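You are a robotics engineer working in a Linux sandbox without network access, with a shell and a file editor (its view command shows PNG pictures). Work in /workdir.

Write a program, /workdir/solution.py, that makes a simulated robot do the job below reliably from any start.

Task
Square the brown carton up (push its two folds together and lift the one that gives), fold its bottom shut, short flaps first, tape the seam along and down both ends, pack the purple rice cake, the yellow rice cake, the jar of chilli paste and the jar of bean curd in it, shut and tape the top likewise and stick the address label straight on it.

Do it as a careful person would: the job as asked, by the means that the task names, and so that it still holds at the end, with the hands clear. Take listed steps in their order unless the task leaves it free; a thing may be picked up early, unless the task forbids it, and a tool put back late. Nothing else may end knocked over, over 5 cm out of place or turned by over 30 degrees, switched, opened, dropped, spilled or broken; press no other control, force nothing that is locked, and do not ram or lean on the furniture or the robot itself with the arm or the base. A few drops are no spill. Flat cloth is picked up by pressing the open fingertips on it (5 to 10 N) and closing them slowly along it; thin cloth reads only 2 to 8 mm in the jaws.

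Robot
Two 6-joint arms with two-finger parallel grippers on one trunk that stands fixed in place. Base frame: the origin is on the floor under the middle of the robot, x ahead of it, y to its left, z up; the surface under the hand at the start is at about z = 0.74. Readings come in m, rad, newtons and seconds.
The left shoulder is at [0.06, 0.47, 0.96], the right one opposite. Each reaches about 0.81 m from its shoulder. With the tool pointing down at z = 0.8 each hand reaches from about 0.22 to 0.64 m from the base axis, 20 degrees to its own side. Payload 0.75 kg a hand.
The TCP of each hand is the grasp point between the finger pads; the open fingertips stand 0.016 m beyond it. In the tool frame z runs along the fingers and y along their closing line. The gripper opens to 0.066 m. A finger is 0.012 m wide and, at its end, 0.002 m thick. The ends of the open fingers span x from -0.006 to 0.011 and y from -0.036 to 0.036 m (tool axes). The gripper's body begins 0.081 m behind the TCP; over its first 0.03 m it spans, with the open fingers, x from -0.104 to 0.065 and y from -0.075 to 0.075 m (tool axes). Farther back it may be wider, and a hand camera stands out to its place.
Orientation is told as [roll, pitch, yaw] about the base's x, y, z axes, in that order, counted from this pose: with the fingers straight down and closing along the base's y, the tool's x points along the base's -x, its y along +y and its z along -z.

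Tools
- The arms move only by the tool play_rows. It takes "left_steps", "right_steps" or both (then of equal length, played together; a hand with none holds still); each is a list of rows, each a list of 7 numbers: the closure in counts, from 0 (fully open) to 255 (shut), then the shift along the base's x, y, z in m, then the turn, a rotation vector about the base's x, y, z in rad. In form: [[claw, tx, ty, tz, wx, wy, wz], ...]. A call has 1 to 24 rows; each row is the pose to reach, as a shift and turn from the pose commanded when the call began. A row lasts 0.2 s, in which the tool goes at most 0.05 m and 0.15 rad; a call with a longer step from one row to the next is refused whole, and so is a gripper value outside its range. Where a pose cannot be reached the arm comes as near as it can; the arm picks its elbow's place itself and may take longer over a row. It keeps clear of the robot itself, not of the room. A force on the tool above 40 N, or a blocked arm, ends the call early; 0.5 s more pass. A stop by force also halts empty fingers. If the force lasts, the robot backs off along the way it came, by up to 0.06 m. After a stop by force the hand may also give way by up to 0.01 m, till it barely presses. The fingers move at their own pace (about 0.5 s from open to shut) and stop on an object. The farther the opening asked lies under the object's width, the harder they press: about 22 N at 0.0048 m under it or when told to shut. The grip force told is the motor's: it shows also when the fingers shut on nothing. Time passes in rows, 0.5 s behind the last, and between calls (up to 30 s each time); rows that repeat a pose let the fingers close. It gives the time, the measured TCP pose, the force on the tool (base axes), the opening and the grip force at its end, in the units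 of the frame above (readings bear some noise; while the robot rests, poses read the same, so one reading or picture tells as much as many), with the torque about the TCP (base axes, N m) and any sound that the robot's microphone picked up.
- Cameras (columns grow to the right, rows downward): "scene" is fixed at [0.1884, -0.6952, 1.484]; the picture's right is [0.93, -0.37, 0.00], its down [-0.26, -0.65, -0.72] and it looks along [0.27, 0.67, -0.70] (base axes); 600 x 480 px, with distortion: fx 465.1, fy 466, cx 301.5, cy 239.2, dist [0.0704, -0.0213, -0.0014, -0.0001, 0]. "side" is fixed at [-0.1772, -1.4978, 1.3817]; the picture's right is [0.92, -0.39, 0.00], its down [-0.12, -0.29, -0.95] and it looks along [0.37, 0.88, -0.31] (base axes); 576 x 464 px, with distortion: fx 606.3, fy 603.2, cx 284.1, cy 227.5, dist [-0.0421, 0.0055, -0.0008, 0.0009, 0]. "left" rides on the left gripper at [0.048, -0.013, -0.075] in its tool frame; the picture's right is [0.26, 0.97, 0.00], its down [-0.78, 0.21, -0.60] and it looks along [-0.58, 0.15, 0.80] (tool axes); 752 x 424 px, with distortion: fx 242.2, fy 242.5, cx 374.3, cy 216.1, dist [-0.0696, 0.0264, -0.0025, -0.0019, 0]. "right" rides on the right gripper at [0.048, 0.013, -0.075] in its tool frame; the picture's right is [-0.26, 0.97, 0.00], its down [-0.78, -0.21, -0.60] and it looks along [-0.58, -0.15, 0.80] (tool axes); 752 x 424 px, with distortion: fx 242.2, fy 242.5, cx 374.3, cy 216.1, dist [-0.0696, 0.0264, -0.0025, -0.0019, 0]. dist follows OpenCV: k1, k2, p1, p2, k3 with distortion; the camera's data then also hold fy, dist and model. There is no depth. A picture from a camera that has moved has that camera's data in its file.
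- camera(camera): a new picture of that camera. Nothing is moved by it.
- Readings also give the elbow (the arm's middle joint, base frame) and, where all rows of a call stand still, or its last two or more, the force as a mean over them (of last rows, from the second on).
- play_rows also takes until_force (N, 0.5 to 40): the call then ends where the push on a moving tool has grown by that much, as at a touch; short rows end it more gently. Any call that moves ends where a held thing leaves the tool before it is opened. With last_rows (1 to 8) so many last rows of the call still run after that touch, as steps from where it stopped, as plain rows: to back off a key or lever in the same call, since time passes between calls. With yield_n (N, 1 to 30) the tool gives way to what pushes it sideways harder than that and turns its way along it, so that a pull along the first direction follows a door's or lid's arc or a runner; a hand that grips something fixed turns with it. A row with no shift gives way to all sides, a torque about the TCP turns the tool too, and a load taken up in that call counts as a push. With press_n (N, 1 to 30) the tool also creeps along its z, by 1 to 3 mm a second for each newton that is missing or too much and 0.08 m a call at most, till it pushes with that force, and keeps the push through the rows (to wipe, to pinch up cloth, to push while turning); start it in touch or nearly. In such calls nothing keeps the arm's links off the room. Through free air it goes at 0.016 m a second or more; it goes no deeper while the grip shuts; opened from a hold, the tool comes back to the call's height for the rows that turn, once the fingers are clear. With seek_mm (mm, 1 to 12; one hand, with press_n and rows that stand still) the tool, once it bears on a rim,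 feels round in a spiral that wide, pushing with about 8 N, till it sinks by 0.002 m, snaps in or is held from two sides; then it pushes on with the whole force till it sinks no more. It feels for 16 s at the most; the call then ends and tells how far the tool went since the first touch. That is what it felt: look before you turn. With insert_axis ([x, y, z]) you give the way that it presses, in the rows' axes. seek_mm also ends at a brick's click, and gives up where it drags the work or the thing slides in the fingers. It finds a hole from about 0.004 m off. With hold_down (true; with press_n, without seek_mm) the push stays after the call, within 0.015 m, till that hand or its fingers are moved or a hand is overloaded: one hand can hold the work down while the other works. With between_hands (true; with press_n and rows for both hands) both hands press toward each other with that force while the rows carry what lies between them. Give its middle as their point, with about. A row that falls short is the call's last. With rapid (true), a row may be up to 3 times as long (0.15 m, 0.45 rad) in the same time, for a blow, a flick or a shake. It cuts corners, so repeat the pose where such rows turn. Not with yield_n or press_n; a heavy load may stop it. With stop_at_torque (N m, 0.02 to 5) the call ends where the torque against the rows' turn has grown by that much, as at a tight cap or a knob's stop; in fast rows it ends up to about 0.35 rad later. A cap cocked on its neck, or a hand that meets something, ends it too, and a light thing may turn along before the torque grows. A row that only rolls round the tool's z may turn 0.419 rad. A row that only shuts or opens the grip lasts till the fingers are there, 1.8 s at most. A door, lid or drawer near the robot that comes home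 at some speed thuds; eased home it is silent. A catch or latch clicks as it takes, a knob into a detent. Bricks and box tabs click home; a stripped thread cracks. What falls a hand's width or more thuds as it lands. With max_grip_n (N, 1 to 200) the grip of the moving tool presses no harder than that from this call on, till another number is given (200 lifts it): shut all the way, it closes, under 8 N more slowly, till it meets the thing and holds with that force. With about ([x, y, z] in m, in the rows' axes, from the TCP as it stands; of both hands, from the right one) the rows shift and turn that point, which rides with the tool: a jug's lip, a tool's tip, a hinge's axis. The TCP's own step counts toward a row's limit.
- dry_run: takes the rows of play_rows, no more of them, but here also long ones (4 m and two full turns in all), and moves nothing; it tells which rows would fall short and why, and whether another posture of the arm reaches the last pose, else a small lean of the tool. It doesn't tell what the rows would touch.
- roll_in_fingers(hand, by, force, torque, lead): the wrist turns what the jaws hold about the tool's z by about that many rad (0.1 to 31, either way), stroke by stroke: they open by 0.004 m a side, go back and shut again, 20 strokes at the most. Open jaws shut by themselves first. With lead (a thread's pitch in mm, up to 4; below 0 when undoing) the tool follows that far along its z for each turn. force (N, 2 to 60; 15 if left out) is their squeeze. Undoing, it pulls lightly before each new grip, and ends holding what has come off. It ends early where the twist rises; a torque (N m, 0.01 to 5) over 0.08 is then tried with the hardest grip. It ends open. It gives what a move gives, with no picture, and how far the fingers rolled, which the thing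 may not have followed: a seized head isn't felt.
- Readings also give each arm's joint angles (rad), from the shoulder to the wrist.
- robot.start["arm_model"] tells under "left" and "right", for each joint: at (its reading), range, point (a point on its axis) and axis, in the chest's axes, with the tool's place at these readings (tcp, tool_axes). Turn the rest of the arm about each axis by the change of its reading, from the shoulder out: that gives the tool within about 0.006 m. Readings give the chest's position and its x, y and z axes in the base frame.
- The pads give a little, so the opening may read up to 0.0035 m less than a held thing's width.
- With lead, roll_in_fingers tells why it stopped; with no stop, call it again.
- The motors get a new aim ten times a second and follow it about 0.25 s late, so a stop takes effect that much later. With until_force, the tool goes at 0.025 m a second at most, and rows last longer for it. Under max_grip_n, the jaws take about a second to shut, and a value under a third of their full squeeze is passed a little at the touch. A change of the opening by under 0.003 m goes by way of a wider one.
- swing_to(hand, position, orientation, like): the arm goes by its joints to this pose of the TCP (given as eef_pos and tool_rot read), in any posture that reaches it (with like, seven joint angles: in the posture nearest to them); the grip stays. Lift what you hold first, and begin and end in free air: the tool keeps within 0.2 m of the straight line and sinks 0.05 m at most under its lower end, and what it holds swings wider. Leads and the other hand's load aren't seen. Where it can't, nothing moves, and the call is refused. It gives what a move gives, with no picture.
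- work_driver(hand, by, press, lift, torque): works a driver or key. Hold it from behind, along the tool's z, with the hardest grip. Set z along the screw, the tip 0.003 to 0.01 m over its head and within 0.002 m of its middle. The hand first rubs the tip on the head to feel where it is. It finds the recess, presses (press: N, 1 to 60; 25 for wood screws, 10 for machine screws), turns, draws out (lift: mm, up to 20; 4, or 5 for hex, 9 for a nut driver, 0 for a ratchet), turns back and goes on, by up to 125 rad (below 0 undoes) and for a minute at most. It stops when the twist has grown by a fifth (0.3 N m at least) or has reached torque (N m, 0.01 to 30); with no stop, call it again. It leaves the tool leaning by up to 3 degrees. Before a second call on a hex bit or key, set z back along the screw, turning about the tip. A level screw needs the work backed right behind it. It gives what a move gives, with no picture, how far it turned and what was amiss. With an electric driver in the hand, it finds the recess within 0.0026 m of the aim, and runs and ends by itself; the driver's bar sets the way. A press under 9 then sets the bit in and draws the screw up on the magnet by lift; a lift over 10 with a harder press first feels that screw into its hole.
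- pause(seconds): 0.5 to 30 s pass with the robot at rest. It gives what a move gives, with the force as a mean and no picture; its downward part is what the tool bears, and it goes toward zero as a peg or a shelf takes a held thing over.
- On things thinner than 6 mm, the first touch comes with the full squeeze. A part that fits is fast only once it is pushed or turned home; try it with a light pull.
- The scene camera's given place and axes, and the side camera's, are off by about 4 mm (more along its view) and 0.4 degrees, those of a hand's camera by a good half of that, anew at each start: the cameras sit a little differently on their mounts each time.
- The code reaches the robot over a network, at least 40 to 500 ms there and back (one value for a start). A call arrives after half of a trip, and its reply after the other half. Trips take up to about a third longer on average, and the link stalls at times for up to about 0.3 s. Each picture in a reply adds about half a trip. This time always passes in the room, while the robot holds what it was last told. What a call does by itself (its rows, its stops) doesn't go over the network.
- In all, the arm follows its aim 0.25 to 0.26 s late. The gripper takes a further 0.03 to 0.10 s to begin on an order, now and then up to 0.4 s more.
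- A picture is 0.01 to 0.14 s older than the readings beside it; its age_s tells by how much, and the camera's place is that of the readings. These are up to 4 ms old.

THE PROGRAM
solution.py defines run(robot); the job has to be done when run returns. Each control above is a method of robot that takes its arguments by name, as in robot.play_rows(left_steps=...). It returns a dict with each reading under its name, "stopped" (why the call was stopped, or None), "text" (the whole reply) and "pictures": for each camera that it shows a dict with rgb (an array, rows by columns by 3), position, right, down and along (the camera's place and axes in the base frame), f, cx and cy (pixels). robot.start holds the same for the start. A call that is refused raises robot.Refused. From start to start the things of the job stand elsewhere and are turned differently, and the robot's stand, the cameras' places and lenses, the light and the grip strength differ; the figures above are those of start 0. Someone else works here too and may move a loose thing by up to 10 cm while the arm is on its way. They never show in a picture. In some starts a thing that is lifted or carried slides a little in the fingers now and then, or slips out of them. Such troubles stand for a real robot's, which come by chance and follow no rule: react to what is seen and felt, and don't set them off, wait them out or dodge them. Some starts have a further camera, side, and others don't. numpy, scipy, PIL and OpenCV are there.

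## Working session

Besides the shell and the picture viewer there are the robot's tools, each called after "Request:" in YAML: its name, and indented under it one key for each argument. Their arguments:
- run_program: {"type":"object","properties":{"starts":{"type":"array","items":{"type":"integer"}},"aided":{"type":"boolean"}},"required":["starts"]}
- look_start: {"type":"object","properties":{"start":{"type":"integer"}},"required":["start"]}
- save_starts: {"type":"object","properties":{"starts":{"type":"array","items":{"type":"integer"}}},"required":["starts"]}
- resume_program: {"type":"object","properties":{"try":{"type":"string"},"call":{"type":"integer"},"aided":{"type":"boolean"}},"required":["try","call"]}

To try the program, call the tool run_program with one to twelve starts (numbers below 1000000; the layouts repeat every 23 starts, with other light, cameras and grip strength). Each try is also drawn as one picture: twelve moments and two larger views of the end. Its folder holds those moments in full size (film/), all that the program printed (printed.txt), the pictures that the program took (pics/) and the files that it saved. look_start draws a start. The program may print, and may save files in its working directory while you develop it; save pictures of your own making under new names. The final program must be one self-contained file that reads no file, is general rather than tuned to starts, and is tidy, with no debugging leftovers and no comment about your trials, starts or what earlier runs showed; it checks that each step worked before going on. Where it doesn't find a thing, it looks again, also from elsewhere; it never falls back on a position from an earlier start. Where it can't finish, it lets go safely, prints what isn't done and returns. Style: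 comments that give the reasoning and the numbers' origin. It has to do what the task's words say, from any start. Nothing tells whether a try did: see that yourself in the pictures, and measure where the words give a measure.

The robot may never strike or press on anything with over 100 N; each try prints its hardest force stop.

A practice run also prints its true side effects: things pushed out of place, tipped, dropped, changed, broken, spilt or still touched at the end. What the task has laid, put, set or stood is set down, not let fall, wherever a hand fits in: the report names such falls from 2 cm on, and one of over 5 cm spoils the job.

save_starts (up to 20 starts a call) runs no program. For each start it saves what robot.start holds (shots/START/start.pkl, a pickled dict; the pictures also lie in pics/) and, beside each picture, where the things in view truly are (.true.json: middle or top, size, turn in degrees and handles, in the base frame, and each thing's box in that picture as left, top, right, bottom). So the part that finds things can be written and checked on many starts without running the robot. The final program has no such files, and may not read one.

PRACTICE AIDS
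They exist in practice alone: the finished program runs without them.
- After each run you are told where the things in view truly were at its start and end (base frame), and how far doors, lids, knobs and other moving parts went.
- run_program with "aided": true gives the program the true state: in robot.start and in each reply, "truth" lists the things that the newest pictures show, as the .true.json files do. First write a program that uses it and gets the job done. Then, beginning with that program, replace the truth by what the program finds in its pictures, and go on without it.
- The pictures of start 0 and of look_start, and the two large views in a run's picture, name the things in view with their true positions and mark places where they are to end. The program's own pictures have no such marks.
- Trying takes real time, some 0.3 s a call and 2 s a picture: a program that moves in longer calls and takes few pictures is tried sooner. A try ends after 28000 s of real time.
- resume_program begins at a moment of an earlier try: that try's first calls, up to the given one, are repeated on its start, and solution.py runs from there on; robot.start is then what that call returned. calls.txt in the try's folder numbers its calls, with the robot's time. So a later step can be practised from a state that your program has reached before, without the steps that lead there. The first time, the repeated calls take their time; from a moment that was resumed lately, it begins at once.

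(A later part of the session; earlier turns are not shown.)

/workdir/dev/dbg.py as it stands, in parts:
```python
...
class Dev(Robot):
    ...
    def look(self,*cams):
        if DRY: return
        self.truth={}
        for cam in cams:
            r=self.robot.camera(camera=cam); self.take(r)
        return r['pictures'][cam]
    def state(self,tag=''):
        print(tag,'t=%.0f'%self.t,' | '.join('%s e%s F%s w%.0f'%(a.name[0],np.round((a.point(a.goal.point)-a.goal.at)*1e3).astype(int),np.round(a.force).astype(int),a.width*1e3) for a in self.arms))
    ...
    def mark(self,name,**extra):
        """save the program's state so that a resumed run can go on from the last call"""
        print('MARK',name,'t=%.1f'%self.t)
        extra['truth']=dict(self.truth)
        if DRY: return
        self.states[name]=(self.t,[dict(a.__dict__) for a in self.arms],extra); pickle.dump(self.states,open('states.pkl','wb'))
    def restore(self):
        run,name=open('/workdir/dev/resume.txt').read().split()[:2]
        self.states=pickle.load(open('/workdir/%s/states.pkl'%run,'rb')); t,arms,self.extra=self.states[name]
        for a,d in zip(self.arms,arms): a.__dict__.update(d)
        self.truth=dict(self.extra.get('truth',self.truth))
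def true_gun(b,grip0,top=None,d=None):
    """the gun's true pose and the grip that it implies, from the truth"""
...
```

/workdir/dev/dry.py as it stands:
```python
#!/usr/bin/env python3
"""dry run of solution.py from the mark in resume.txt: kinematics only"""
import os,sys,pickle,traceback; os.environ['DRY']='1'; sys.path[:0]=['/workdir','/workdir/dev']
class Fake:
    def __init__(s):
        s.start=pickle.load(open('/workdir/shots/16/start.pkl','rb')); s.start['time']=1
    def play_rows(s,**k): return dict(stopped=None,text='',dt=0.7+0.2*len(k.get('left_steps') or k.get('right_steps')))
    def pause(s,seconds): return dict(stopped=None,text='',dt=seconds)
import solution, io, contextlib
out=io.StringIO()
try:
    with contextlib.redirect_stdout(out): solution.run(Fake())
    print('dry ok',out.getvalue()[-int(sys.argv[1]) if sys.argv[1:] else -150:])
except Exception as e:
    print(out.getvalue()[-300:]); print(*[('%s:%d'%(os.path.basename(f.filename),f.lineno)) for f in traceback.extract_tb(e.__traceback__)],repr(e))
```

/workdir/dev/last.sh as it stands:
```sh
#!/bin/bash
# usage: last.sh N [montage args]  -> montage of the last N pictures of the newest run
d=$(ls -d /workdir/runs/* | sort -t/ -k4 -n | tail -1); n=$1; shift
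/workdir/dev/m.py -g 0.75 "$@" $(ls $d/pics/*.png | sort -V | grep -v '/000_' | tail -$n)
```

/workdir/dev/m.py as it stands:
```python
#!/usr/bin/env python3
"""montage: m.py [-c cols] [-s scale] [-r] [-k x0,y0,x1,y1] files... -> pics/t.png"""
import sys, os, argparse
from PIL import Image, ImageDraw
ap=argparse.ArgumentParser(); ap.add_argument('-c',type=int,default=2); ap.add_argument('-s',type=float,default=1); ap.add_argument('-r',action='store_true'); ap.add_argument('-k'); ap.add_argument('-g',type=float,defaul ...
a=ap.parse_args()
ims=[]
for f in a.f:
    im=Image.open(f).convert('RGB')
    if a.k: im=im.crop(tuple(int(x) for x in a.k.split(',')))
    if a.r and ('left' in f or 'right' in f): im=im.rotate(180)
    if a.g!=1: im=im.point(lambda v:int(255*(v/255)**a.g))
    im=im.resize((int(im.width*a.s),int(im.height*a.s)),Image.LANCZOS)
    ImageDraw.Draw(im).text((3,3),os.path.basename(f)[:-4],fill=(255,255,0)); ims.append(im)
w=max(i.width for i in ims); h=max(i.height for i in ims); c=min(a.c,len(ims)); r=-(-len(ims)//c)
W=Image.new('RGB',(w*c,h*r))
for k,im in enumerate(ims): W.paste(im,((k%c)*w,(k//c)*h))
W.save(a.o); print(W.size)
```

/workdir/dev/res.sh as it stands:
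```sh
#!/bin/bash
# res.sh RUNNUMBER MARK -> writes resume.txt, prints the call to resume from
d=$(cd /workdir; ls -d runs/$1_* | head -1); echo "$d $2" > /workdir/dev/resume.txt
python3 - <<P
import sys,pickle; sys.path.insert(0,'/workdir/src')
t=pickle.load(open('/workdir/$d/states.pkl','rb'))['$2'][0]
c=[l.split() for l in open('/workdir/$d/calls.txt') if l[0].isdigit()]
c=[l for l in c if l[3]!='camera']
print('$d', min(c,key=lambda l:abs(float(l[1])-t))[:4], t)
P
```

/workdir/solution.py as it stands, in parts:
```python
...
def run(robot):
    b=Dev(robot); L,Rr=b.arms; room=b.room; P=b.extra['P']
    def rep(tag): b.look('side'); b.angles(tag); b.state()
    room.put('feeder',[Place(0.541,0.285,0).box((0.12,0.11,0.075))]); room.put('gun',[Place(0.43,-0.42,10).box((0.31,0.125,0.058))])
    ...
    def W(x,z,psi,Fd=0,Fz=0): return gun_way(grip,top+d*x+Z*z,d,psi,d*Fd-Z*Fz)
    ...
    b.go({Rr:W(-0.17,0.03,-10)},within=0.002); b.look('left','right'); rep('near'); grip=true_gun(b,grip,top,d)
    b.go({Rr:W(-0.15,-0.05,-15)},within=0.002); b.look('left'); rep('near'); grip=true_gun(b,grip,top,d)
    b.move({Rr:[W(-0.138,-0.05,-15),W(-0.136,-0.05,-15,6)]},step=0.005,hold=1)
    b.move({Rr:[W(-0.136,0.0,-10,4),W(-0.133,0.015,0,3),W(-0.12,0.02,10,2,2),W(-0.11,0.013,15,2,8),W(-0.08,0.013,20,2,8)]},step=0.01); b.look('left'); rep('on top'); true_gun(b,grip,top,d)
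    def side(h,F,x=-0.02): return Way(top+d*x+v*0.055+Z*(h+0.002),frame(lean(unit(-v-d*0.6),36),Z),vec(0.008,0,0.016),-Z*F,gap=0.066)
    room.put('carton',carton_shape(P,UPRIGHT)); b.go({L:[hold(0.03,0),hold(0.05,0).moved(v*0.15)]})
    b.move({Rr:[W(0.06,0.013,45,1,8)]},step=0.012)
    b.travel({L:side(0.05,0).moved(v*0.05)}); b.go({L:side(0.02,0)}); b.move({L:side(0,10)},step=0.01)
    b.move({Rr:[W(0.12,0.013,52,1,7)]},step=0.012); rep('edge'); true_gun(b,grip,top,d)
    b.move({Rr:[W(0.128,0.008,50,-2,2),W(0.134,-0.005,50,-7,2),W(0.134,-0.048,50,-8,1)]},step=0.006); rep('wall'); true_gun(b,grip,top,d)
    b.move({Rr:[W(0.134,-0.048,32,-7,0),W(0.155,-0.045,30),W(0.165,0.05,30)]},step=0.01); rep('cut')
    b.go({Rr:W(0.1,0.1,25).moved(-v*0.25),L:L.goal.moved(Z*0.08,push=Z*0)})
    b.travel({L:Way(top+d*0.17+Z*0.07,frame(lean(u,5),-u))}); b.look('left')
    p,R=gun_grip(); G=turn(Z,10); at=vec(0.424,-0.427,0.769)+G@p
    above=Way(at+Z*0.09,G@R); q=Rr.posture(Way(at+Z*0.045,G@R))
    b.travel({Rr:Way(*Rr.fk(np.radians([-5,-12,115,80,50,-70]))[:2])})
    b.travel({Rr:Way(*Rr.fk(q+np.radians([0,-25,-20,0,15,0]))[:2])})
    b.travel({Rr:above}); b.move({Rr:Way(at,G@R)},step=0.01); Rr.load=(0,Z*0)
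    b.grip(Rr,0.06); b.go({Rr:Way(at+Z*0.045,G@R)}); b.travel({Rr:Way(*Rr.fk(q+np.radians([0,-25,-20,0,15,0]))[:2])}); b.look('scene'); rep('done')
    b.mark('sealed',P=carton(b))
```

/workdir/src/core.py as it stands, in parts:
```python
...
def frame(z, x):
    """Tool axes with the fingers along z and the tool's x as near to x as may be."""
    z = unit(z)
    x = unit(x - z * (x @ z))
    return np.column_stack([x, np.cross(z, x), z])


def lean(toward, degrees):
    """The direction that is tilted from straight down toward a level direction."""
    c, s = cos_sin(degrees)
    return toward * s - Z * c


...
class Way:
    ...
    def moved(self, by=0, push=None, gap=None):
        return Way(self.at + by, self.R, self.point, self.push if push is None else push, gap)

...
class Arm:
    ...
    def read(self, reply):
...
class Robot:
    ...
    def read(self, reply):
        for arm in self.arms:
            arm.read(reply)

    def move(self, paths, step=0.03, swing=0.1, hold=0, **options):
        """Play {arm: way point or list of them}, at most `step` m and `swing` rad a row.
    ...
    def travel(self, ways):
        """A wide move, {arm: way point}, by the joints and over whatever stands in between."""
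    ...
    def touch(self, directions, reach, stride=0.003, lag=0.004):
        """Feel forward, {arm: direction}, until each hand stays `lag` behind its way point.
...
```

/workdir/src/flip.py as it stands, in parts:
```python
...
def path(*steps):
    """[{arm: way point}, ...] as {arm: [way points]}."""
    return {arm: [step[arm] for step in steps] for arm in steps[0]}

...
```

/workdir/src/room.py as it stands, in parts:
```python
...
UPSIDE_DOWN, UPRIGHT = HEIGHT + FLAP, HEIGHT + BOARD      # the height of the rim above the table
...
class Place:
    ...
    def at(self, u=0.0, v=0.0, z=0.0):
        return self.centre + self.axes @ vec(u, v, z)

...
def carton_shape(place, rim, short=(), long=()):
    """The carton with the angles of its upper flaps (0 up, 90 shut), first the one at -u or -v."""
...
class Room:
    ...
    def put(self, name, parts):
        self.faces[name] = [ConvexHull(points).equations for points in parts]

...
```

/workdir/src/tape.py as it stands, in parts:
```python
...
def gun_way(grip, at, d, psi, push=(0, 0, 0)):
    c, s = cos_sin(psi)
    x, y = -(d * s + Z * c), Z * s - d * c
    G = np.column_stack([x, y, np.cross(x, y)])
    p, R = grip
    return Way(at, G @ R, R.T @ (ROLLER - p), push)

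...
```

View /workdir/pics/t.png

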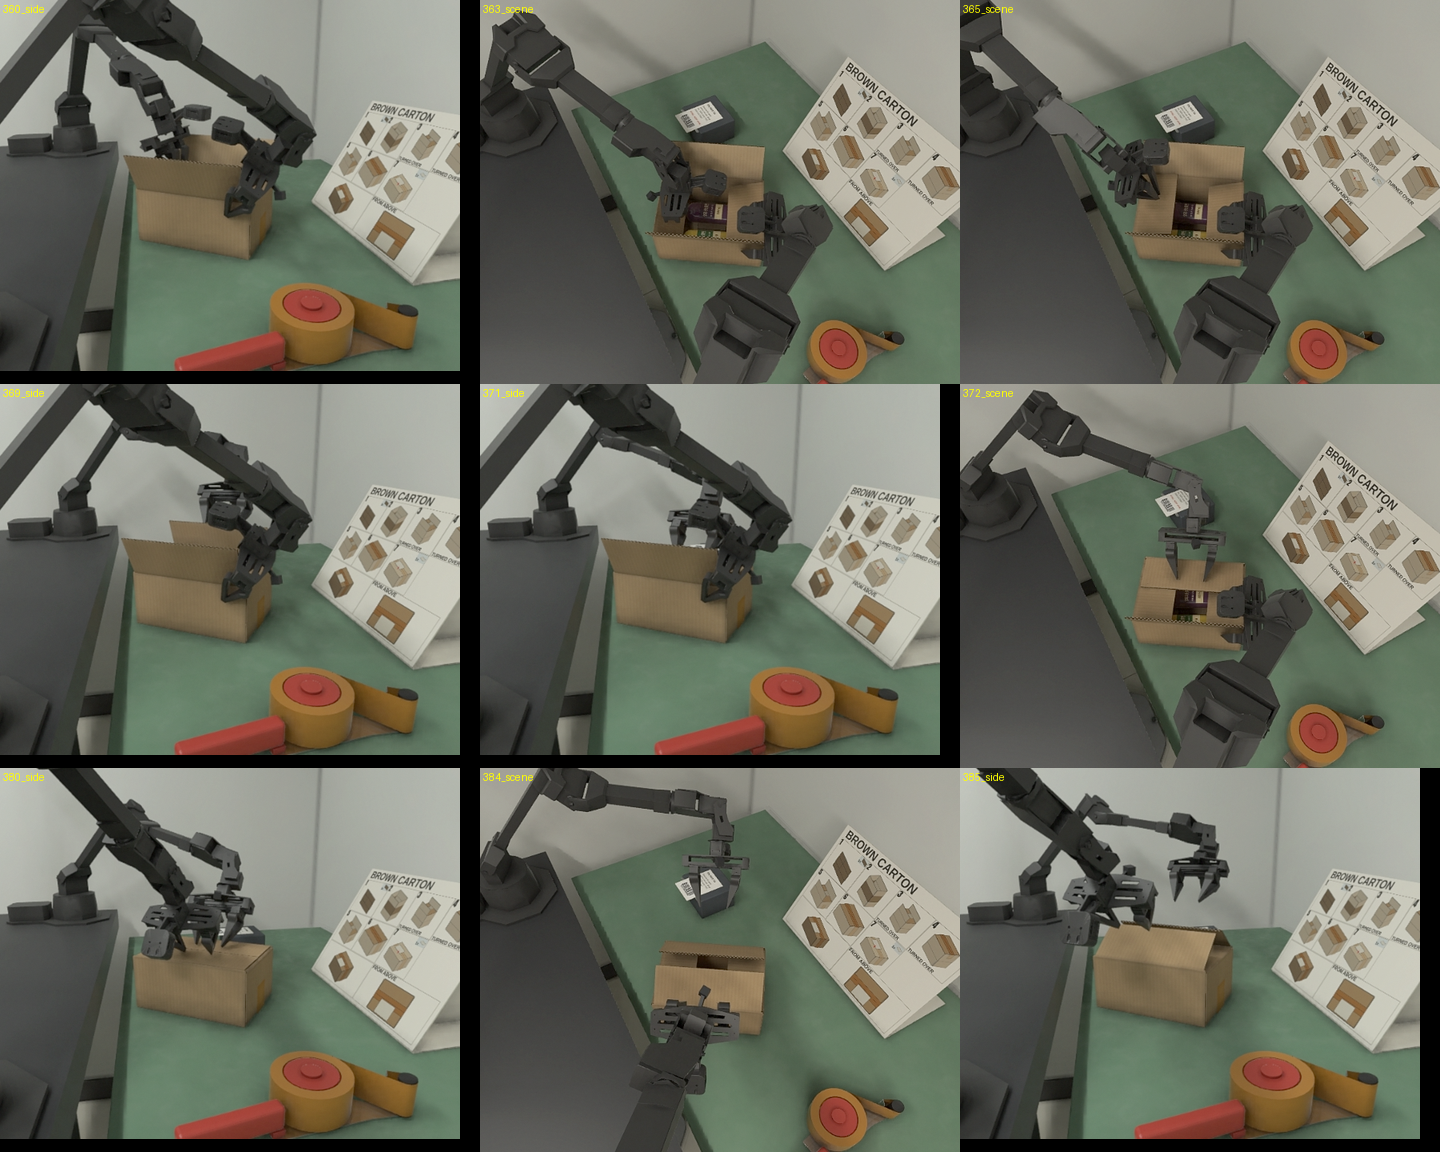

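Request:
resume_program:
  try: "060_start16"
  call: 328
  aided: true

```text
start 16: the program ran to its end; ended at 623 s after 53 calls; force stops 0; side effects: none; picture: runs/061_start16/film.png
truly, at the start (base frame, m): brown carton middle [0.41, -0.015, 0.742], turned -90.0 degrees; purple rice cake middle [0.335, 0.185, 0.758], turned -87.0 degrees; brown carton inside top [0.36, -0.015, 0.828], turned -90.0 degrees; yellow rice cake middle [0.302, 0.298, 0.758], turned -35.0 degrees; jar of chilli paste middle [0.42, 0.278, 0.769], turned 174.0 degrees; jar of bean curd middle [0.616, 0.156, 0.769], turned 180.0 degrees; address label middle [0.515, 0.285, 0.815], turned -90.0 degrees; brown carton left bottom flap middle [0.315, 0.02, 0.749], turned to 0.0 degrees (shut 90.0, open 0.0); brown carton front bottom flap middle [0.311, -0.015, 0.742], turned to 0.0 degrees (shut 90.0, open 0.0); brown carton left wall middle [0.41, 0.02, 0.749], turned to 2.0 degrees (shut 90.0, open 0.0); brown carton back bottom flap middle [0.311, -0.185, 0.752], turned to 0.0 degrees (shut 90.0, open 0.0); brown carton back wall middle [0.41, -0.185, 0.752], turned to 178.0 degrees (shut 90.0, open 0.0); brown carton left top flap middle [0.505, 0.02, 0.749], turned to 0.0 degrees (shut 90.0, open 0.0); brown carton front top flap middle [0.509, -0.015, 0.742], turned to 0.0 degrees (shut 90.0, open 0.0); brown carton right bottom flap middle [0.315, -0.22, 0.745], turned to -0.0 degrees (shut 90.0, open 0.0); brown carton right wall middle [0.41, -0.22, 0.745], turned to 2.0 degrees (shut 90.0, open 0.0)
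truly, at the end (base frame, m): brown carton middle [0.344, -0.092, 0.797], turned 146.0 degrees; address label middle [0.515, 0.285, 0.815], turned -90.0 degrees; brown carton right top flap middle [0.328, 0.024, 0.849], turned to 90.0 degrees (shut 90.0, open 0.0); brown carton right wall middle [0.292, 0.048, 0.797], turned to 89.7 degrees (shut 90.0, open 0.0); brown carton back top flap middle [0.417, 0.016, 0.853], turned to 90.2 degrees (shut 90.0, open 0.0); brown carton front top flap middle [0.368, -0.057, 0.853], turned to 90.2 degrees (shut 90.0, open 0.0); brown carton back wall middle [0.441, 0.052, 0.797], turned to 90.3 degrees (shut 90.0, open 0.0); brown carton left top flap middle [0.458, -0.064, 0.849], turned to 90.0 degrees (shut 90.0, open 0.0); brown carton left wall middle [0.493, -0.089, 0.797], turned to 89.7 degrees (shut 90.0, open 0.0); label feeder middle [0.541, 0.285, 0.777], turned -90.0 degrees; red tape gun middle [0.428, -0.412, 0.769], turned 11.0 degrees
truly, parts that move: brown carton left bottom flap turns from 90 (shut) to 0 (open) degrees: 0 at the start, 0 to 89.8 on the way, 89.7 at the end; brown carton front bottom flap turns from 90 (shut) to 0 (open) degrees: 0 at the start, 0 to 90.1 on the way, 90 at the end; brown carton left wall turns from 90 (shut) to 0 (open) degrees: 2 at the start, 2 to 89.7 on the way, 89.7 at the end; brown carton back bottom flap turns from 90 (shut) to 0 (open) degrees: 0 at the start, 0 to 90.1 on the way, 90 at the end; brown carton back wall turns from 90 (shut) to 0 (open) degrees: 178 at the start, 90.3 to 178 on the way, 90.3 at the end; brown carton left top flap turns from 90 (shut) to 0 (open) degrees: 0 at the start, 0 to 107 on the way, 90 at the end; brown carton front top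 flap turns from 90 (shut) to 0 (open) degrees: 0 at the start, -27.2 to 90.3 on the way, 90.2 at the end; brown carton right bottom flap turns from 90 (shut) to 0 (open) degrees: -0 at the start, -0 to 89.8 on the way, 89.7 at the end
near bbf=90 btf=89 bw=90 fbf=90 ftf=90 rbf=90 rtf=90 rw=90 [([0.344, -0.092, 0.797], 146.0, 90), ([0.592, -0.153, 1.005], 153.0, 89)]
 t=560 l e[1 2 3] F[-2  7 19] w65 | r e[ 0 -1 -3] F[ 3  2 -4] w22
gun: phi 51 roller [-0.169  0.005  0.019] psi -10 tilt 89 near bbf=90 btf=89 bw=90 fbf=90 ftf=90 rbf=90 rtf=90 rw=90 [([0.344, -0.092, 0.797], 146.0, 90), ([0.585, -0.146, 0.926], 148.0, 90)]
 t=562 l e[1 2 3] F[-3  6 19] w65 | r e[-2  1  0] F[ 0  1 -2] w22
gun: phi 51 roller [-0.147  0.002 -0.052] psi -15 tilt 90 on top bbf=90 btf=90 bw=90 fbf=90 ftf=90 rbf=90 rtf=90 rw=90 [([0.344, -0.092, 0.797], 146.0, 90), ([0.453, -0.054, 1.017], -30.0, 91)]
 t=569 l e[1 2 3] F[-3  6 17] w65 | r e[-7  4 -9] F[3 2 2] w22
gun: phi 53 roller [-0.075 -0.007  0.011] psi 21 tilt 91 edge bbf=90 btf=90 bw=90 ftf=90 ltf=90 lw=90 rtf=90 rw=90 [([0.344, -0.092, 0.797], 146.0, 90), ([0.208, 0.098, 0.987], -30.0, 93)]
 t=585 l e[-7  2 -2] F[-4  5 16] w66 | r e[-15  -1 -22] F[ 0 -6 -5] w22
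gun: phi 55 roller [ 0.139 -0.006  0.003] psi 51 tilt 93 wall bbf=90 btf=90 bw=90 ftf=90 ltf=90 lw=90 rtf=90 rw=90 [([0.344, -0.092, 0.797], 146.0, 90), ([0.241, 0.095, 0.976], -34.0, 92)]
 t=588 l e[-7  2 -2] F[-4  5 15] w66 | r e[ 44 -17  31] F[-2  2  6] w23
gun: phi 52 roller [ 0.084 -0.014  0.011] psi 63 tilt 92 cut bbf=90 btf=90 bw=90 ftf=90 ltf=90 lw=90 rtf=90 rw=90 [([0.344, -0.092, 0.797], 146.0, 90), ([0.228, 0.09, 1.057], -31.0, 92)]
 t=593 l e[-7  2 -1] F[-4  6 15] w65 | r e[ 3 -1 -4] F[ 0 -7 -6] w22
done btf=90 bw=90 ftf=90 ltf=90 lw=90 rtf=90 rw=90 [([0.344, -0.092, 0.797], 146.0, 90), ([0.428, -0.412, 0.769], 11.0, 0)]
 t=622 l e[-2  3 -1] F[ 1 -2  0] w66 | r e[-4  7  0] F[ 0  0 -1] w60
MARK sealed t=622.3
```

```bash
cd /workdir && dev/last.sh 16 -c 4 -s 0.62
```

```text
(1864, 1188)
```

View /workdir/pics/t.png

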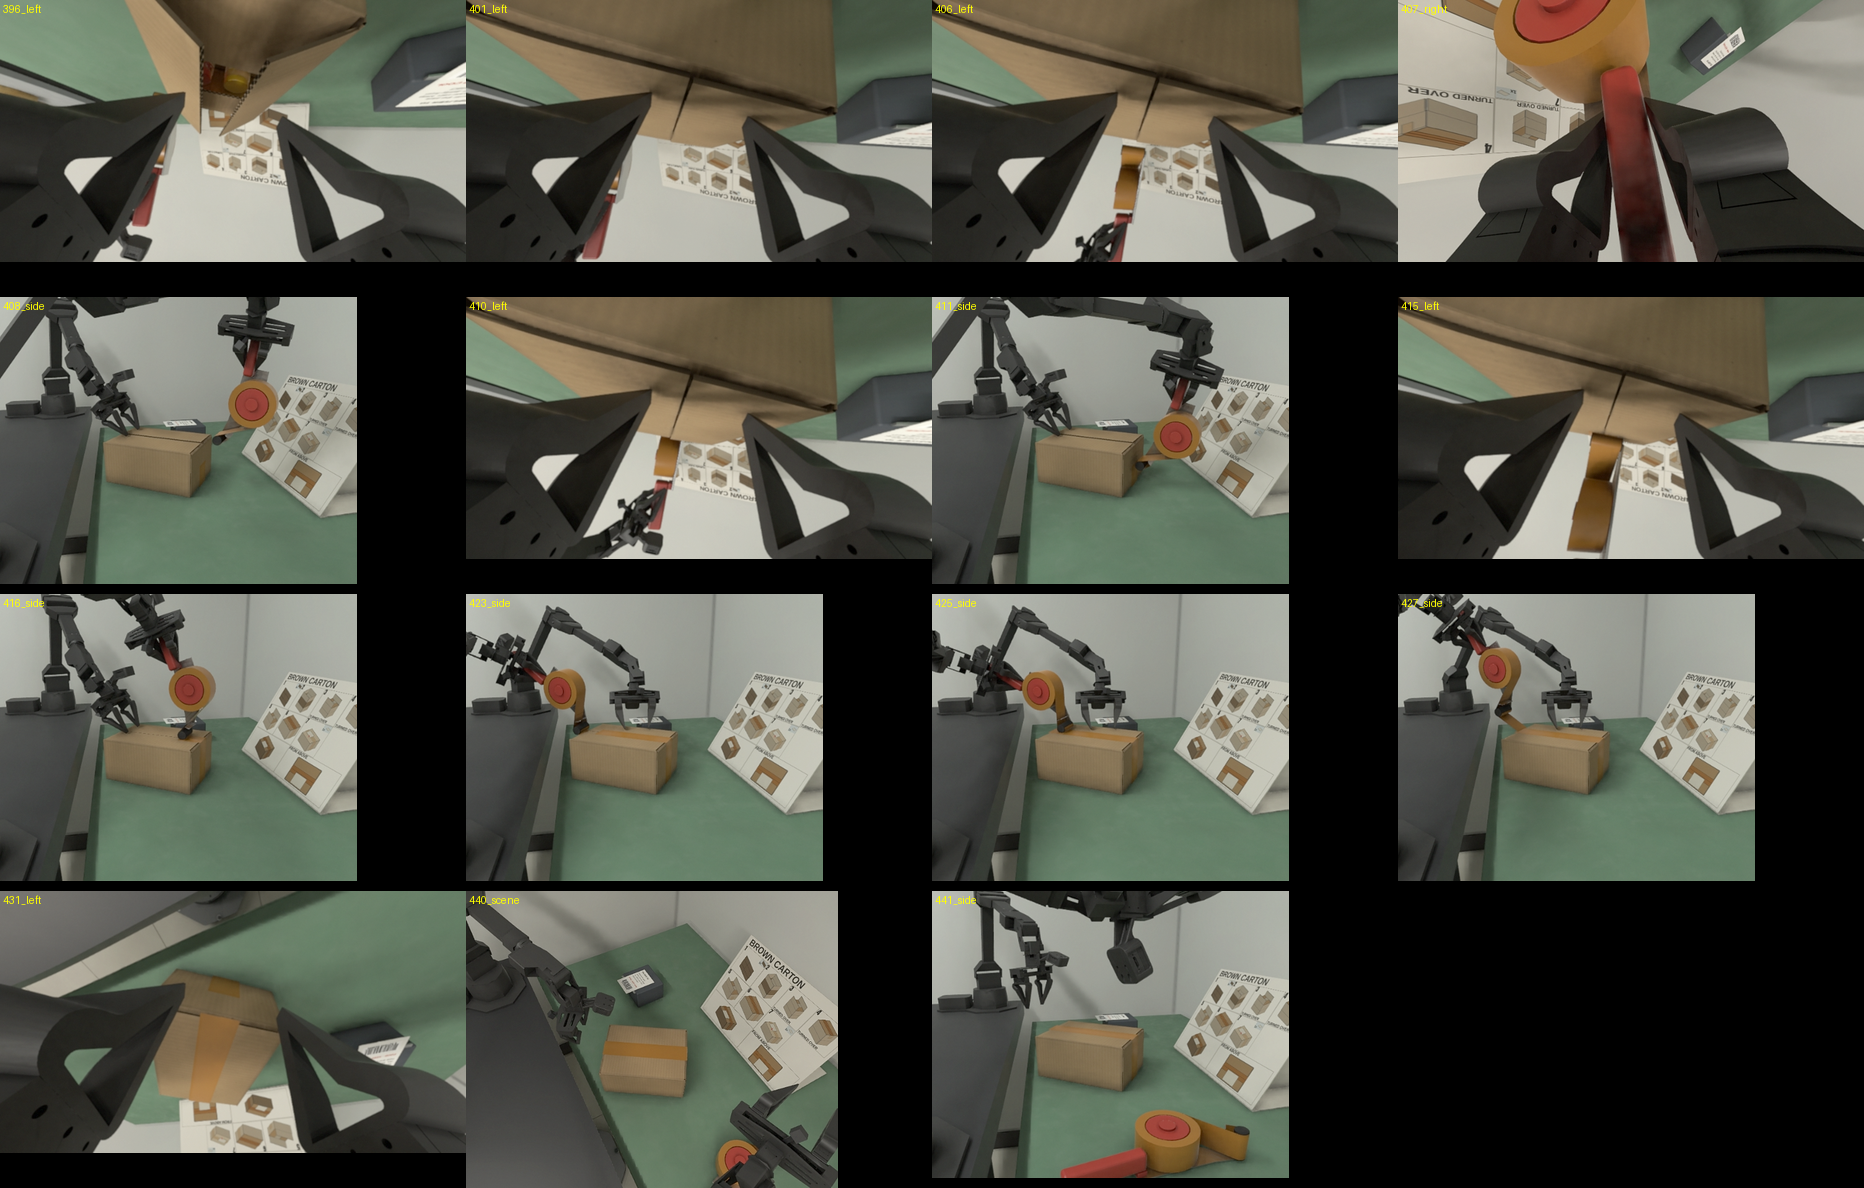

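```bash
cd /workdir
python3 - <<'E'
s=open('solution.py').read()
a=s.index("    b.move({Rr:[W(0.12,0.013,52,1,7)]}"); e=s.index("    b.go({Rr:W(0.1,0.1,25)")
new='''    b.move({Rr:[W(0.105,0.013,52,1,7)]},step=0.012); rep('edge'); grip=true_gun(b,grip,top,d)
    b.mark('edge',P=P,grip=grip)
    b.move({Rr:[W(0.125,0.012,52,0,5),W(0.138,0.003,52,0,1),W(0.14,-0.02,52)]},step=0.006); rep('over'); true_gun(b,grip,top,d)
    b.touch({Rr:-d},0.03,lag=0.005); x=(Rr.goal.at-top)@d; print('wall',x); rep('touch'); true_gun(b,grip,top,d)
    b.move({Rr:[W(x,-0.02,52,-7,0)]},step=0.006); rep('push'); true_gun(b,grip,top,d)
    b.move({Rr:[W(x,-0.052,52,-7,1)]},step=0.006); rep('wall'); true_gun(b,grip,top,d)
    b.move({Rr:[W(x,-0.052,32,-7,0)]},step=0.01); rep('tilt'); true_gun(b,grip,top,d)
    b.move({Rr:[W(x+0.015,-0.05,30),W(x+0.025,0.05,30)]},step=0.01); rep('cut')
'''
open('solution.py','w').write(s[:a]+new+s[e:])
E
sed -i "s/def rep(tag): b.look('side'); b.angles(tag); b.state()/def rep(tag): b.look('side'); b.state(tag)/" solution.py; python3 dev/dry.py 100
```

```text
dry ok  1  2 -1] w0
done t=104 l e[0 0 0] F[-2  1 -1] w66 | r e[0 0 0] F[ 1  2 -1] w60
MARK sealed t=103.7
```

Request:
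resume_program:
  try: "060_start16"
  call: 328
  aided: true

```text
start 16: the program ran to its end; ended at 634 s after 69 calls; force stops 0; side effects: none; picture: runs/062_start16/film.png
truly, at the start (base frame, m): brown carton middle [0.41, -0.015, 0.742], turned -90.0 degrees; purple rice cake middle [0.335, 0.185, 0.758], turned -87.0 degrees; brown carton inside top [0.36, -0.015, 0.828], turned -90.0 degrees; yellow rice cake middle [0.302, 0.298, 0.758], turned -35.0 degrees; jar of chilli paste middle [0.42, 0.278, 0.769], turned 174.0 degrees; jar of bean curd middle [0.616, 0.156, 0.769], turned 180.0 degrees; address label middle [0.515, 0.285, 0.815], turned -90.0 degrees; brown carton left bottom flap middle [0.315, 0.02, 0.749], turned to 0.0 degrees (shut 90.0, open 0.0); brown carton front bottom flap middle [0.311, -0.015, 0.742], turned to 0.0 degrees (shut 90.0, open 0.0); brown carton left wall middle [0.41, 0.02, 0.749], turned to 2.0 degrees (shut 90.0, open 0.0); brown carton back bottom flap middle [0.311, -0.185, 0.752], turned to 0.0 degrees (shut 90.0, open 0.0); brown carton back wall middle [0.41, -0.185, 0.752], turned to 178.0 degrees (shut 90.0, open 0.0); brown carton left top flap middle [0.505, 0.02, 0.749], turned to 0.0 degrees (shut 90.0, open 0.0); brown carton front top flap middle [0.509, -0.015, 0.742], turned to 0.0 degrees (shut 90.0, open 0.0); brown carton right bottom flap middle [0.315, -0.22, 0.745], turned to -0.0 degrees (shut 90.0, open 0.0); brown carton right wall middle [0.41, -0.22, 0.745], turned to 2.0 degrees (shut 90.0, open 0.0)
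truly, at the end (base frame, m): brown carton middle [0.344, -0.092, 0.797], turned 146.0 degrees; address label middle [0.515, 0.285, 0.815], turned -90.0 degrees; brown carton right top flap middle [0.328, 0.024, 0.849], turned to 89.9 degrees (shut 90.0, open 0.0); brown carton right wall middle [0.292, 0.048, 0.797], turned to 89.7 degrees (shut 90.0, open 0.0); brown carton back top flap middle [0.417, 0.016, 0.854], turned to 89.0 degrees (shut 90.0, open 0.0); brown carton front top flap middle [0.368, -0.057, 0.853], turned to 90.1 degrees (shut 90.0, open 0.0); brown carton back wall middle [0.441, 0.052, 0.797], turned to 90.3 degrees (shut 90.0, open 0.0); brown carton front bottom flap middle [0.368, -0.057, 0.742], turned to 90.0 degrees (shut 90.0, open 0.0); brown carton left top flap middle [0.458, -0.065, 0.849], turned to 89.8 degrees (shut 90.0, open 0.0); brown carton left wall middle [0.494, -0.089, 0.797], turned to 89.7 degrees (shut 90.0, open 0.0); label feeder middle [0.541, 0.285, 0.777], turned -90.0 degrees; red tape gun middle [0.435, -0.411, 0.769], turned 12.0 degrees
truly, parts that move: brown carton left bottom flap turns from 90 (shut) to 0 (open) degrees: 0 at the start, 0 to 89.7 on the way, 89.7 at the end; brown carton front bottom flap turns from 90 (shut) to 0 (open) degrees: 0 at the start, 0 to 90 on the way, 90 at the end; brown carton left wall turns from 90 (shut) to 0 (open) degrees: 2 at the start, 2 to 89.7 on the way, 89.7 at the end; brown carton back bottom flap turns from 90 (shut) to 0 (open) degrees: 0 at the start, 0 to 0 on the way, 0 at the end; brown carton back wall turns from 90 (shut) to 0 (open) degrees: 178 at the start, 90.3 to 178 on the way, 90.3 at the end; brown carton left top flap turns from 90 (shut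) to 0 (open) degrees: 0 at the start, 0 to 90 on the way, 89.8 at the end; brown carton front top flap turns from 90 (shut) to 0 (open) degrees: 0 at the start, 0 to 90.3 on the way, 90.1 at the end; brown carton right bottom flap turns from 90 (shut) to 0 (open) degrees: -0 at the start, -0 to -0 on the way, -0 at the end
near t=561 l e[-1  0  4] F[-5  7 20] w65 | r e[-3  0 -5] F[-4 -2 -5] w22
gun: phi 50 roller [-0.167  0.012  0.009] psi -9 tilt 87 near t=565 l e[-1  0  4] F[-4  7 19] w65 | r e[ 1  2 -1] F[ 3  1 -5] w22
gun: phi 49 roller [-0.149 -0.001 -0.053] psi -15 tilt 90 on top t=572 l e[-1  0  4] F[-4  7 19] w65 | r e[-8  6 -6] F[2 1 3] w22
gun: phi 52 roller [-0.07  -0.01   0.013] psi 20 tilt 92 edge t=588 l e[-6  2 -1] F[-3  4 16] w66 | r e[-16   3 -17] F[ 0 -7 -5] w22
gun: phi 53 roller [ 0.13  -0.007  0.005] psi 49 tilt 93 MARK edge t=588.1
over t=591 l e[-6  2 -1] F[-2  4 16] w66 | r e[3 2 2] F[ 1  0 -3] w22
gun: phi 53 roller [ 0.138 -0.002 -0.018] psi 52 tilt 90 wall 0.1319308091048966
touch t=596 l e[-6  2 -1] F[-2  4 17] w66 | r e[0 0 0] F[ 0 -2 -3] w22
gun: phi 53 roller [ 0.134  0.001 -0.023] psi 51 tilt 90 push t=597 l e[-6  2 -1] F[-2  4 15] w66 | r e[ 6 -4  2] F[-5  2 -3] w22
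gun: phi 53 roller [ 0.133 -0.    -0.026] psi 49 tilt 90 wall t=599 l e[-6  2 -1] F[-1  3 16] w66 | r e[ 8 -4  4] F[-4  3 -3] w22
gun: phi 53 roller [ 0.133 -0.002 -0.06 ] psi 49 tilt 90 tilt t=601 l e[-6  2 -1] F[-2  4 15] w66 | r e[13  1  9] F[-5  9 -1] w23
gun: phi 51 roller [ 0.14  -0.002 -0.055] psi 28 tilt 89 cut t=604 l e[-6  2 -1] F[-3  4 16] w66 | r e[2 1 1] F[ 0 -6 -7] w22
done t=634 l e[-2  3 -3] F[ 0 -1 -1] w66 | r e[-3  0  1] F[ 0  1 -1] w60
MARK sealed t=633.7
```

```bash
cd /workdir && dev/m.py -g 0.75 -c 3 $(ls runs/062*/pics/*.png | sort -V | tail -6 | head -5)
```

```text
(2256, 960)
```

View /workdir/pics/t.png

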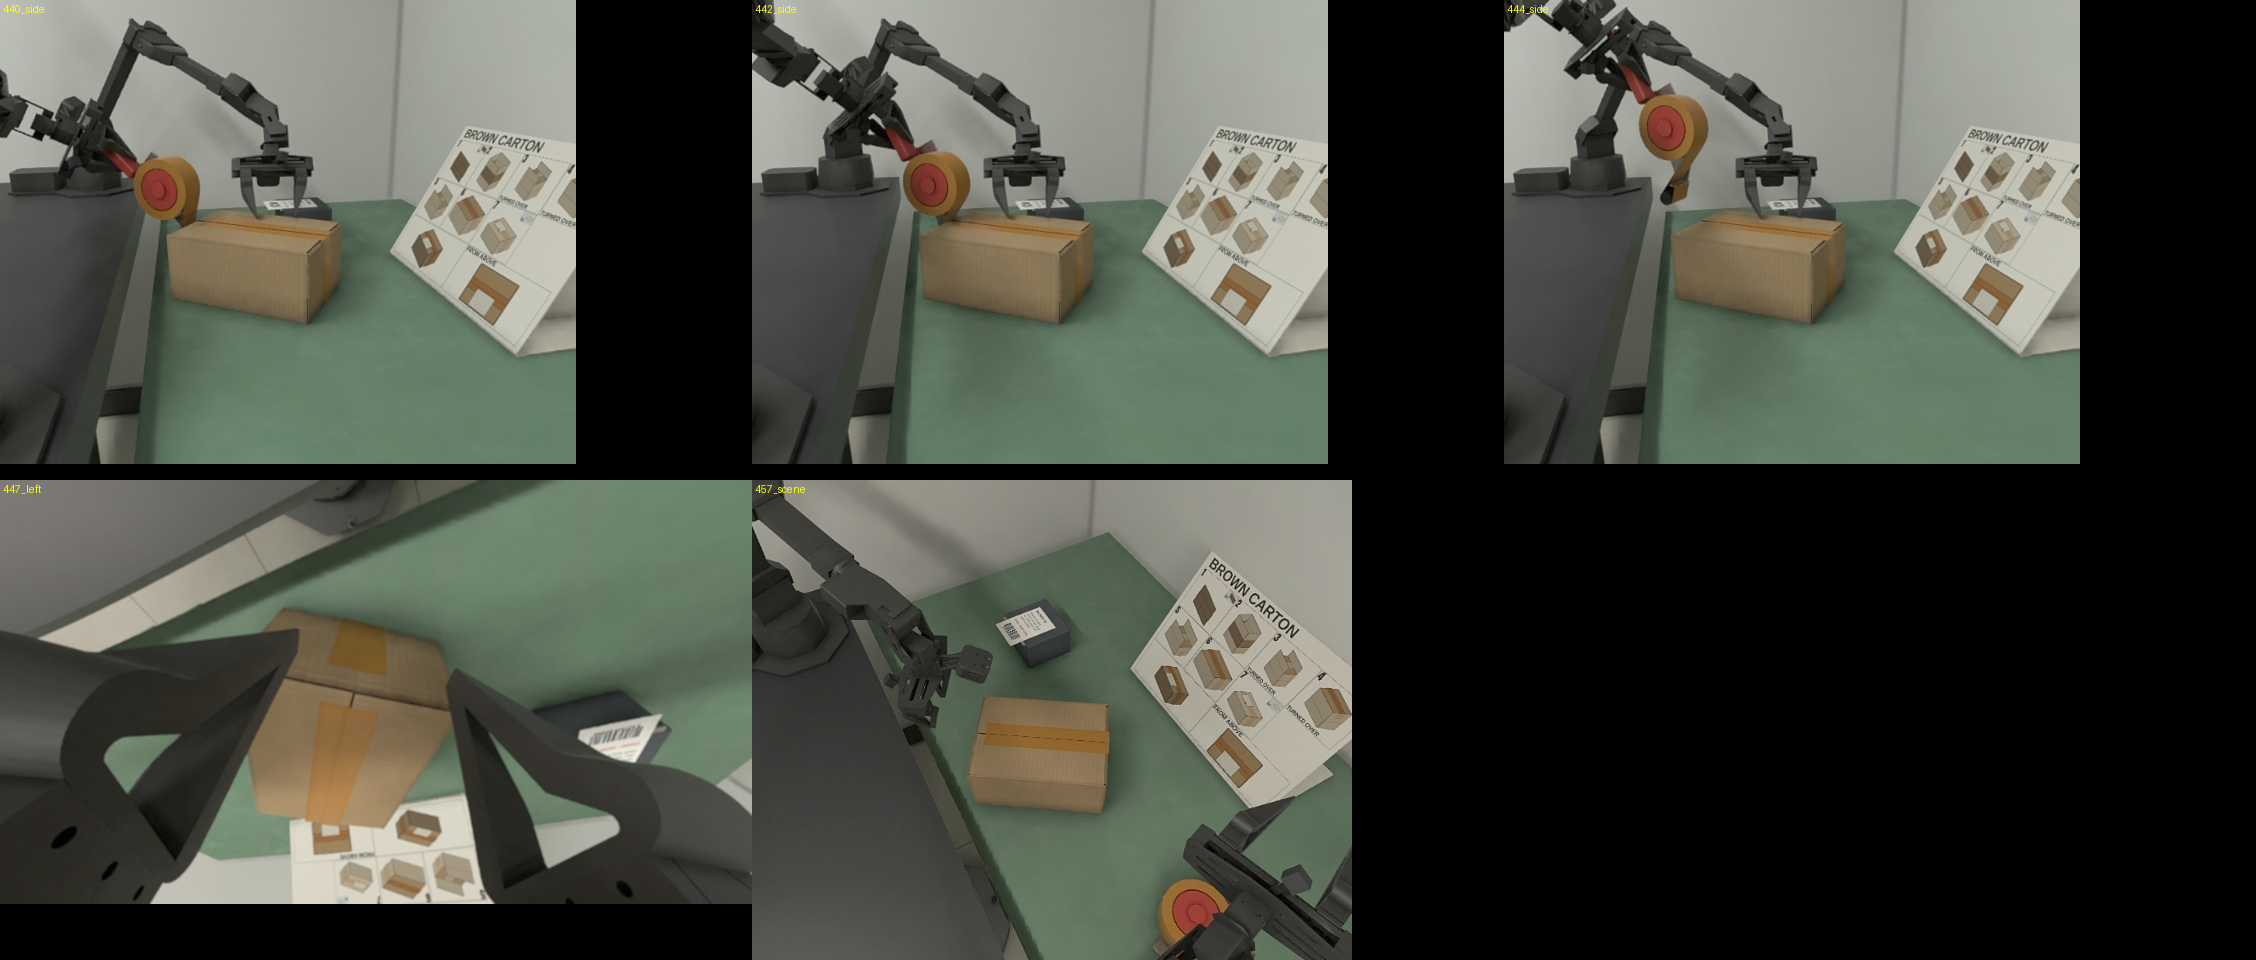

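```bash
cd /workdir && dev/res.sh 062 edge; cat > solution.py <<'E'
import sys; sys.path.insert(0,'/workdir/dev')
from dbg import *
from over import *
def run(robot):
    b=Dev(robot); L,Rr=b.arms; room=b.room; P=b.extra['P']; grip=b.extra['grip']; u,v=P.u,P.v
    room.put('carton',carton_shape(P,UPRIGHT))
    top=P.at(z=UPRIGHT+0.001); d=-u
    def rep(tag,*cams): b.look(*cams,'side'); true_gun(b,grip,top,d); b.state(tag)
    def W(x,z,psi,Fd=0,Fz=0): return gun_way(grip,top+d*x+Z*z,d,psi,d*Fd-Z*Fz)
    b.go({L:L.goal.moved(Z*0.03,push=Z*0)}) if 0 else None
    rep('edge','left')
    b.move({Rr:[W(0.125,0.012,52,0,5),W(0.138,0.003,52,0,1),W(0.14,-0.02,52)]},step=0.006); rep('over','left')
    x=0.132
    b.move({Rr:[W(x,-0.02,52,-9,0)]},step=0.006); rep('push','left')
    b.move({Rr:[W(x,-0.008,52,-9,0)]},step=0.004); rep('up','left')
    b.move({Rr:[W(x,-0.002,52,-9,0)]},step=0.004); rep('up','left')
    b.move({Rr:[W(x,-0.05,52,-9,1)]},step=0.006); rep('wall','left')
    b.move({Rr:[W(x,-0.05,32,-7,0)]},step=0.01); rep('tilt')
    b.move({Rr:[W(x+0.015,-0.05,30),W(x+0.025,0.05,30)]},step=0.01); rep('cut')
    b.go({Rr:W(0.1,0.1,25).moved(-v*0.25),L:L.goal.moved(Z*0.08,push=Z*0)})
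    b.travel({L:Way(top+d*0.17+Z*0.07,frame(lean(u,5),-u))}); b.look('left')
E
python3 dev/dry.py 100
```

```text
runs/062_start16 ['366', '588.1', 's', 'play_rows'] 588.1
dry ok  w66 | r e[0 0 0] F[ 0 -7 -5] w0
cut t=15 l e[-6  2 -1] F[-3  4 16] w66 | r e[0 0 0] F[ 0 -7 -5] w0
```

Request:
resume_program:
  try: "062_start16"
  call: 366
  aided: true

```text
start 16: the program ran to its end; ended at 611 s after 24 calls; force stops 0; side effects: pc gun is still touched; picture: runs/063_start16/film.png
truly, at the start (base frame, m): brown carton middle [0.41, -0.015, 0.742], turned -90.0 degrees; purple rice cake middle [0.335, 0.185, 0.758], turned -87.0 degrees; brown carton inside top [0.36, -0.015, 0.828], turned -90.0 degrees; yellow rice cake middle [0.302, 0.298, 0.758], turned -35.0 degrees; jar of chilli paste middle [0.42, 0.278, 0.769], turned 174.0 degrees; jar of bean curd middle [0.616, 0.156, 0.769], turned 180.0 degrees; address label middle [0.515, 0.285, 0.815], turned -90.0 degrees; brown carton left bottom flap middle [0.315, 0.02, 0.749], turned to 0.0 degrees (shut 90.0, open 0.0); brown carton front bottom flap middle [0.311, -0.015, 0.742], turned to 0.0 degrees (shut 90.0, open 0.0); brown carton left wall middle [0.41, 0.02, 0.749], turned to 2.0 degrees (shut 90.0, open 0.0); brown carton back bottom flap middle [0.311, -0.185, 0.752], turned to 0.0 degrees (shut 90.0, open 0.0); brown carton back wall middle [0.41, -0.185, 0.752], turned to 178.0 degrees (shut 90.0, open 0.0); brown carton left top flap middle [0.505, 0.02, 0.749], turned to 0.0 degrees (shut 90.0, open 0.0); brown carton front top flap middle [0.509, -0.015, 0.742], turned to 0.0 degrees (shut 90.0, open 0.0); brown carton right bottom flap middle [0.315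, -0.22, 0.745], turned to -0.0 degrees (shut 90.0, open 0.0); brown carton right wall middle [0.41, -0.22, 0.745], turned to 2.0 degrees (shut 90.0, open 0.0)
truly, at the end (base frame, m): brown carton middle [0.345, -0.093, 0.797], turned 146.0 degrees; address label middle [0.515, 0.285, 0.815], turned -90.0 degrees; red tape gun middle [0.16, -0.159, 1.104], turned -30.0 degrees; brown carton right top flap middle [0.328, 0.023, 0.849], turned to 89.7 degrees (shut 90.0, open 0.0); brown carton right wall middle [0.293, 0.047, 0.797], turned to 89.7 degrees (shut 90.0, open 0.0); brown carton back top flap middle [0.418, 0.015, 0.853], turned to 90.0 degrees (shut 90.0, open 0.0); brown carton front top flap middle [0.369, -0.057, 0.853], turned to 89.8 degrees (shut 90.0, open 0.0); brown carton back wall middle [0.442, 0.051, 0.797], turned to 90.3 degrees (shut 90.0, open 0.0); brown carton front bottom flap middle [0.369, -0.057, 0.742], turned to 90.0 degrees (shut 90.0, open 0.0); brown carton left top flap middle [0.459, -0.065, 0.849], turned to 89.7 degrees (shut 90.0, open 0.0); brown carton left wall middle [0.495, -0.089, 0.797], turned to 89.7 degrees (shut 90.0, open 0.0); label feeder middle [0.541, 0.285, 0.777], turned -90.0 degrees
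truly, parts that move: brown carton left bottom flap turns from 90 (shut) to 0 (open) degrees: 0 at the start, 0 to 0 on the way, 0 at the end; brown carton front bottom flap turns from 90 (shut) to 0 (open) degrees: 0 at the start, 0 to 90 on the way, 90 at the end; brown carton left wall turns from 90 (shut) to 0 (open) degrees: 2 at the start, 2 to 89.7 on the way, 89.7 at the end; brown carton back bottom flap turns from 90 (shut) to 0 (open) degrees: 0 at the start, 0 to 0 on the way, 0 at the end; brown carton back wall turns from 90 (shut) to 0 (open) degrees: 178 at the start, 90.3 to 178 on the way, 90.3 at the end; brown carton left top flap turns from 90 (shut) to 0 (open) degrees: 0 at the start, 0 to 90 on the way, 89.7 at the end; brown carton front top flap turns from 90 (shut) to 0 (open) degrees: 0 at the start, 0 to 90.3 on the way, 89.8 at the end; brown carton right bottom flap turns from 90 (shut) to 0 (open) degrees: -0 at the start, -0 to -0 on the way, -0 at the end
gun: phi 54 roller [ 0.134 -0.01   0.006] psi 49 tilt 93 edge t=588 l e[-6  2 -1] F[-3  4 16] w66 | r e[-16   3 -17] F[ 0 -7 -5] w22
gun: phi 54 roller [ 0.143 -0.006 -0.017] psi 52 tilt 91 over t=591 l e[-5  2 -1] F[-4  4 16] w65 | r e[2 2 0] F[ 0  2 -3] w22
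gun: phi 54 roller [ 0.132 -0.004 -0.034] psi 48 tilt 90 push t=592 l e[-5  2 -1] F[-2  0 12] w65 | r e[ 17 -10  -2] F[-5 11 -4] w23
gun: phi 54 roller [ 0.131 -0.005 -0.021] psi 48 tilt 90 up t=594 l e[-4  2 -1] F[ 0  1 15] w65 | r e[ 17 -10  -2] F[-5  4 -7] w23
gun: phi 54 roller [ 0.131 -0.005 -0.015] psi 48 tilt 90 up t=595 l e[-4  2 -1] F[-2  2 15] w65 | r e[ 17 -10  -2] F[-5  4 -6] w23
gun: phi 54 roller [ 0.132 -0.005 -0.057] psi 47 tilt 90 wall t=598 l e[-4  2 -1] F[-1  2 15] w65 | r e[ 18 -10   5] F[-5  2 -2] w23
gun: phi 52 roller [ 0.136 -0.005 -0.053] psi 29 tilt 90 tilt t=600 l e[-4  2 -1] F[-1  2 14] w65 | r e[18 -4  4] F[-5  8 -1] w23
gun: phi 54 roller [ 0.168 -0.005  0.046] psi 26 tilt 91 cut t=603 l e[-4  2 -1] F[-2  3 16] w65 | r e[3 1 1] F[-1 -7 -6] w22
```

```bash
cd /workdir && dev/m.py -g 0.75 -c 2 $(ls runs/063*/pics/*left.png | sort -V | grep -v /000 | sed -n '1p;2p;5p;7p')
```

```text
(1504, 848)
```

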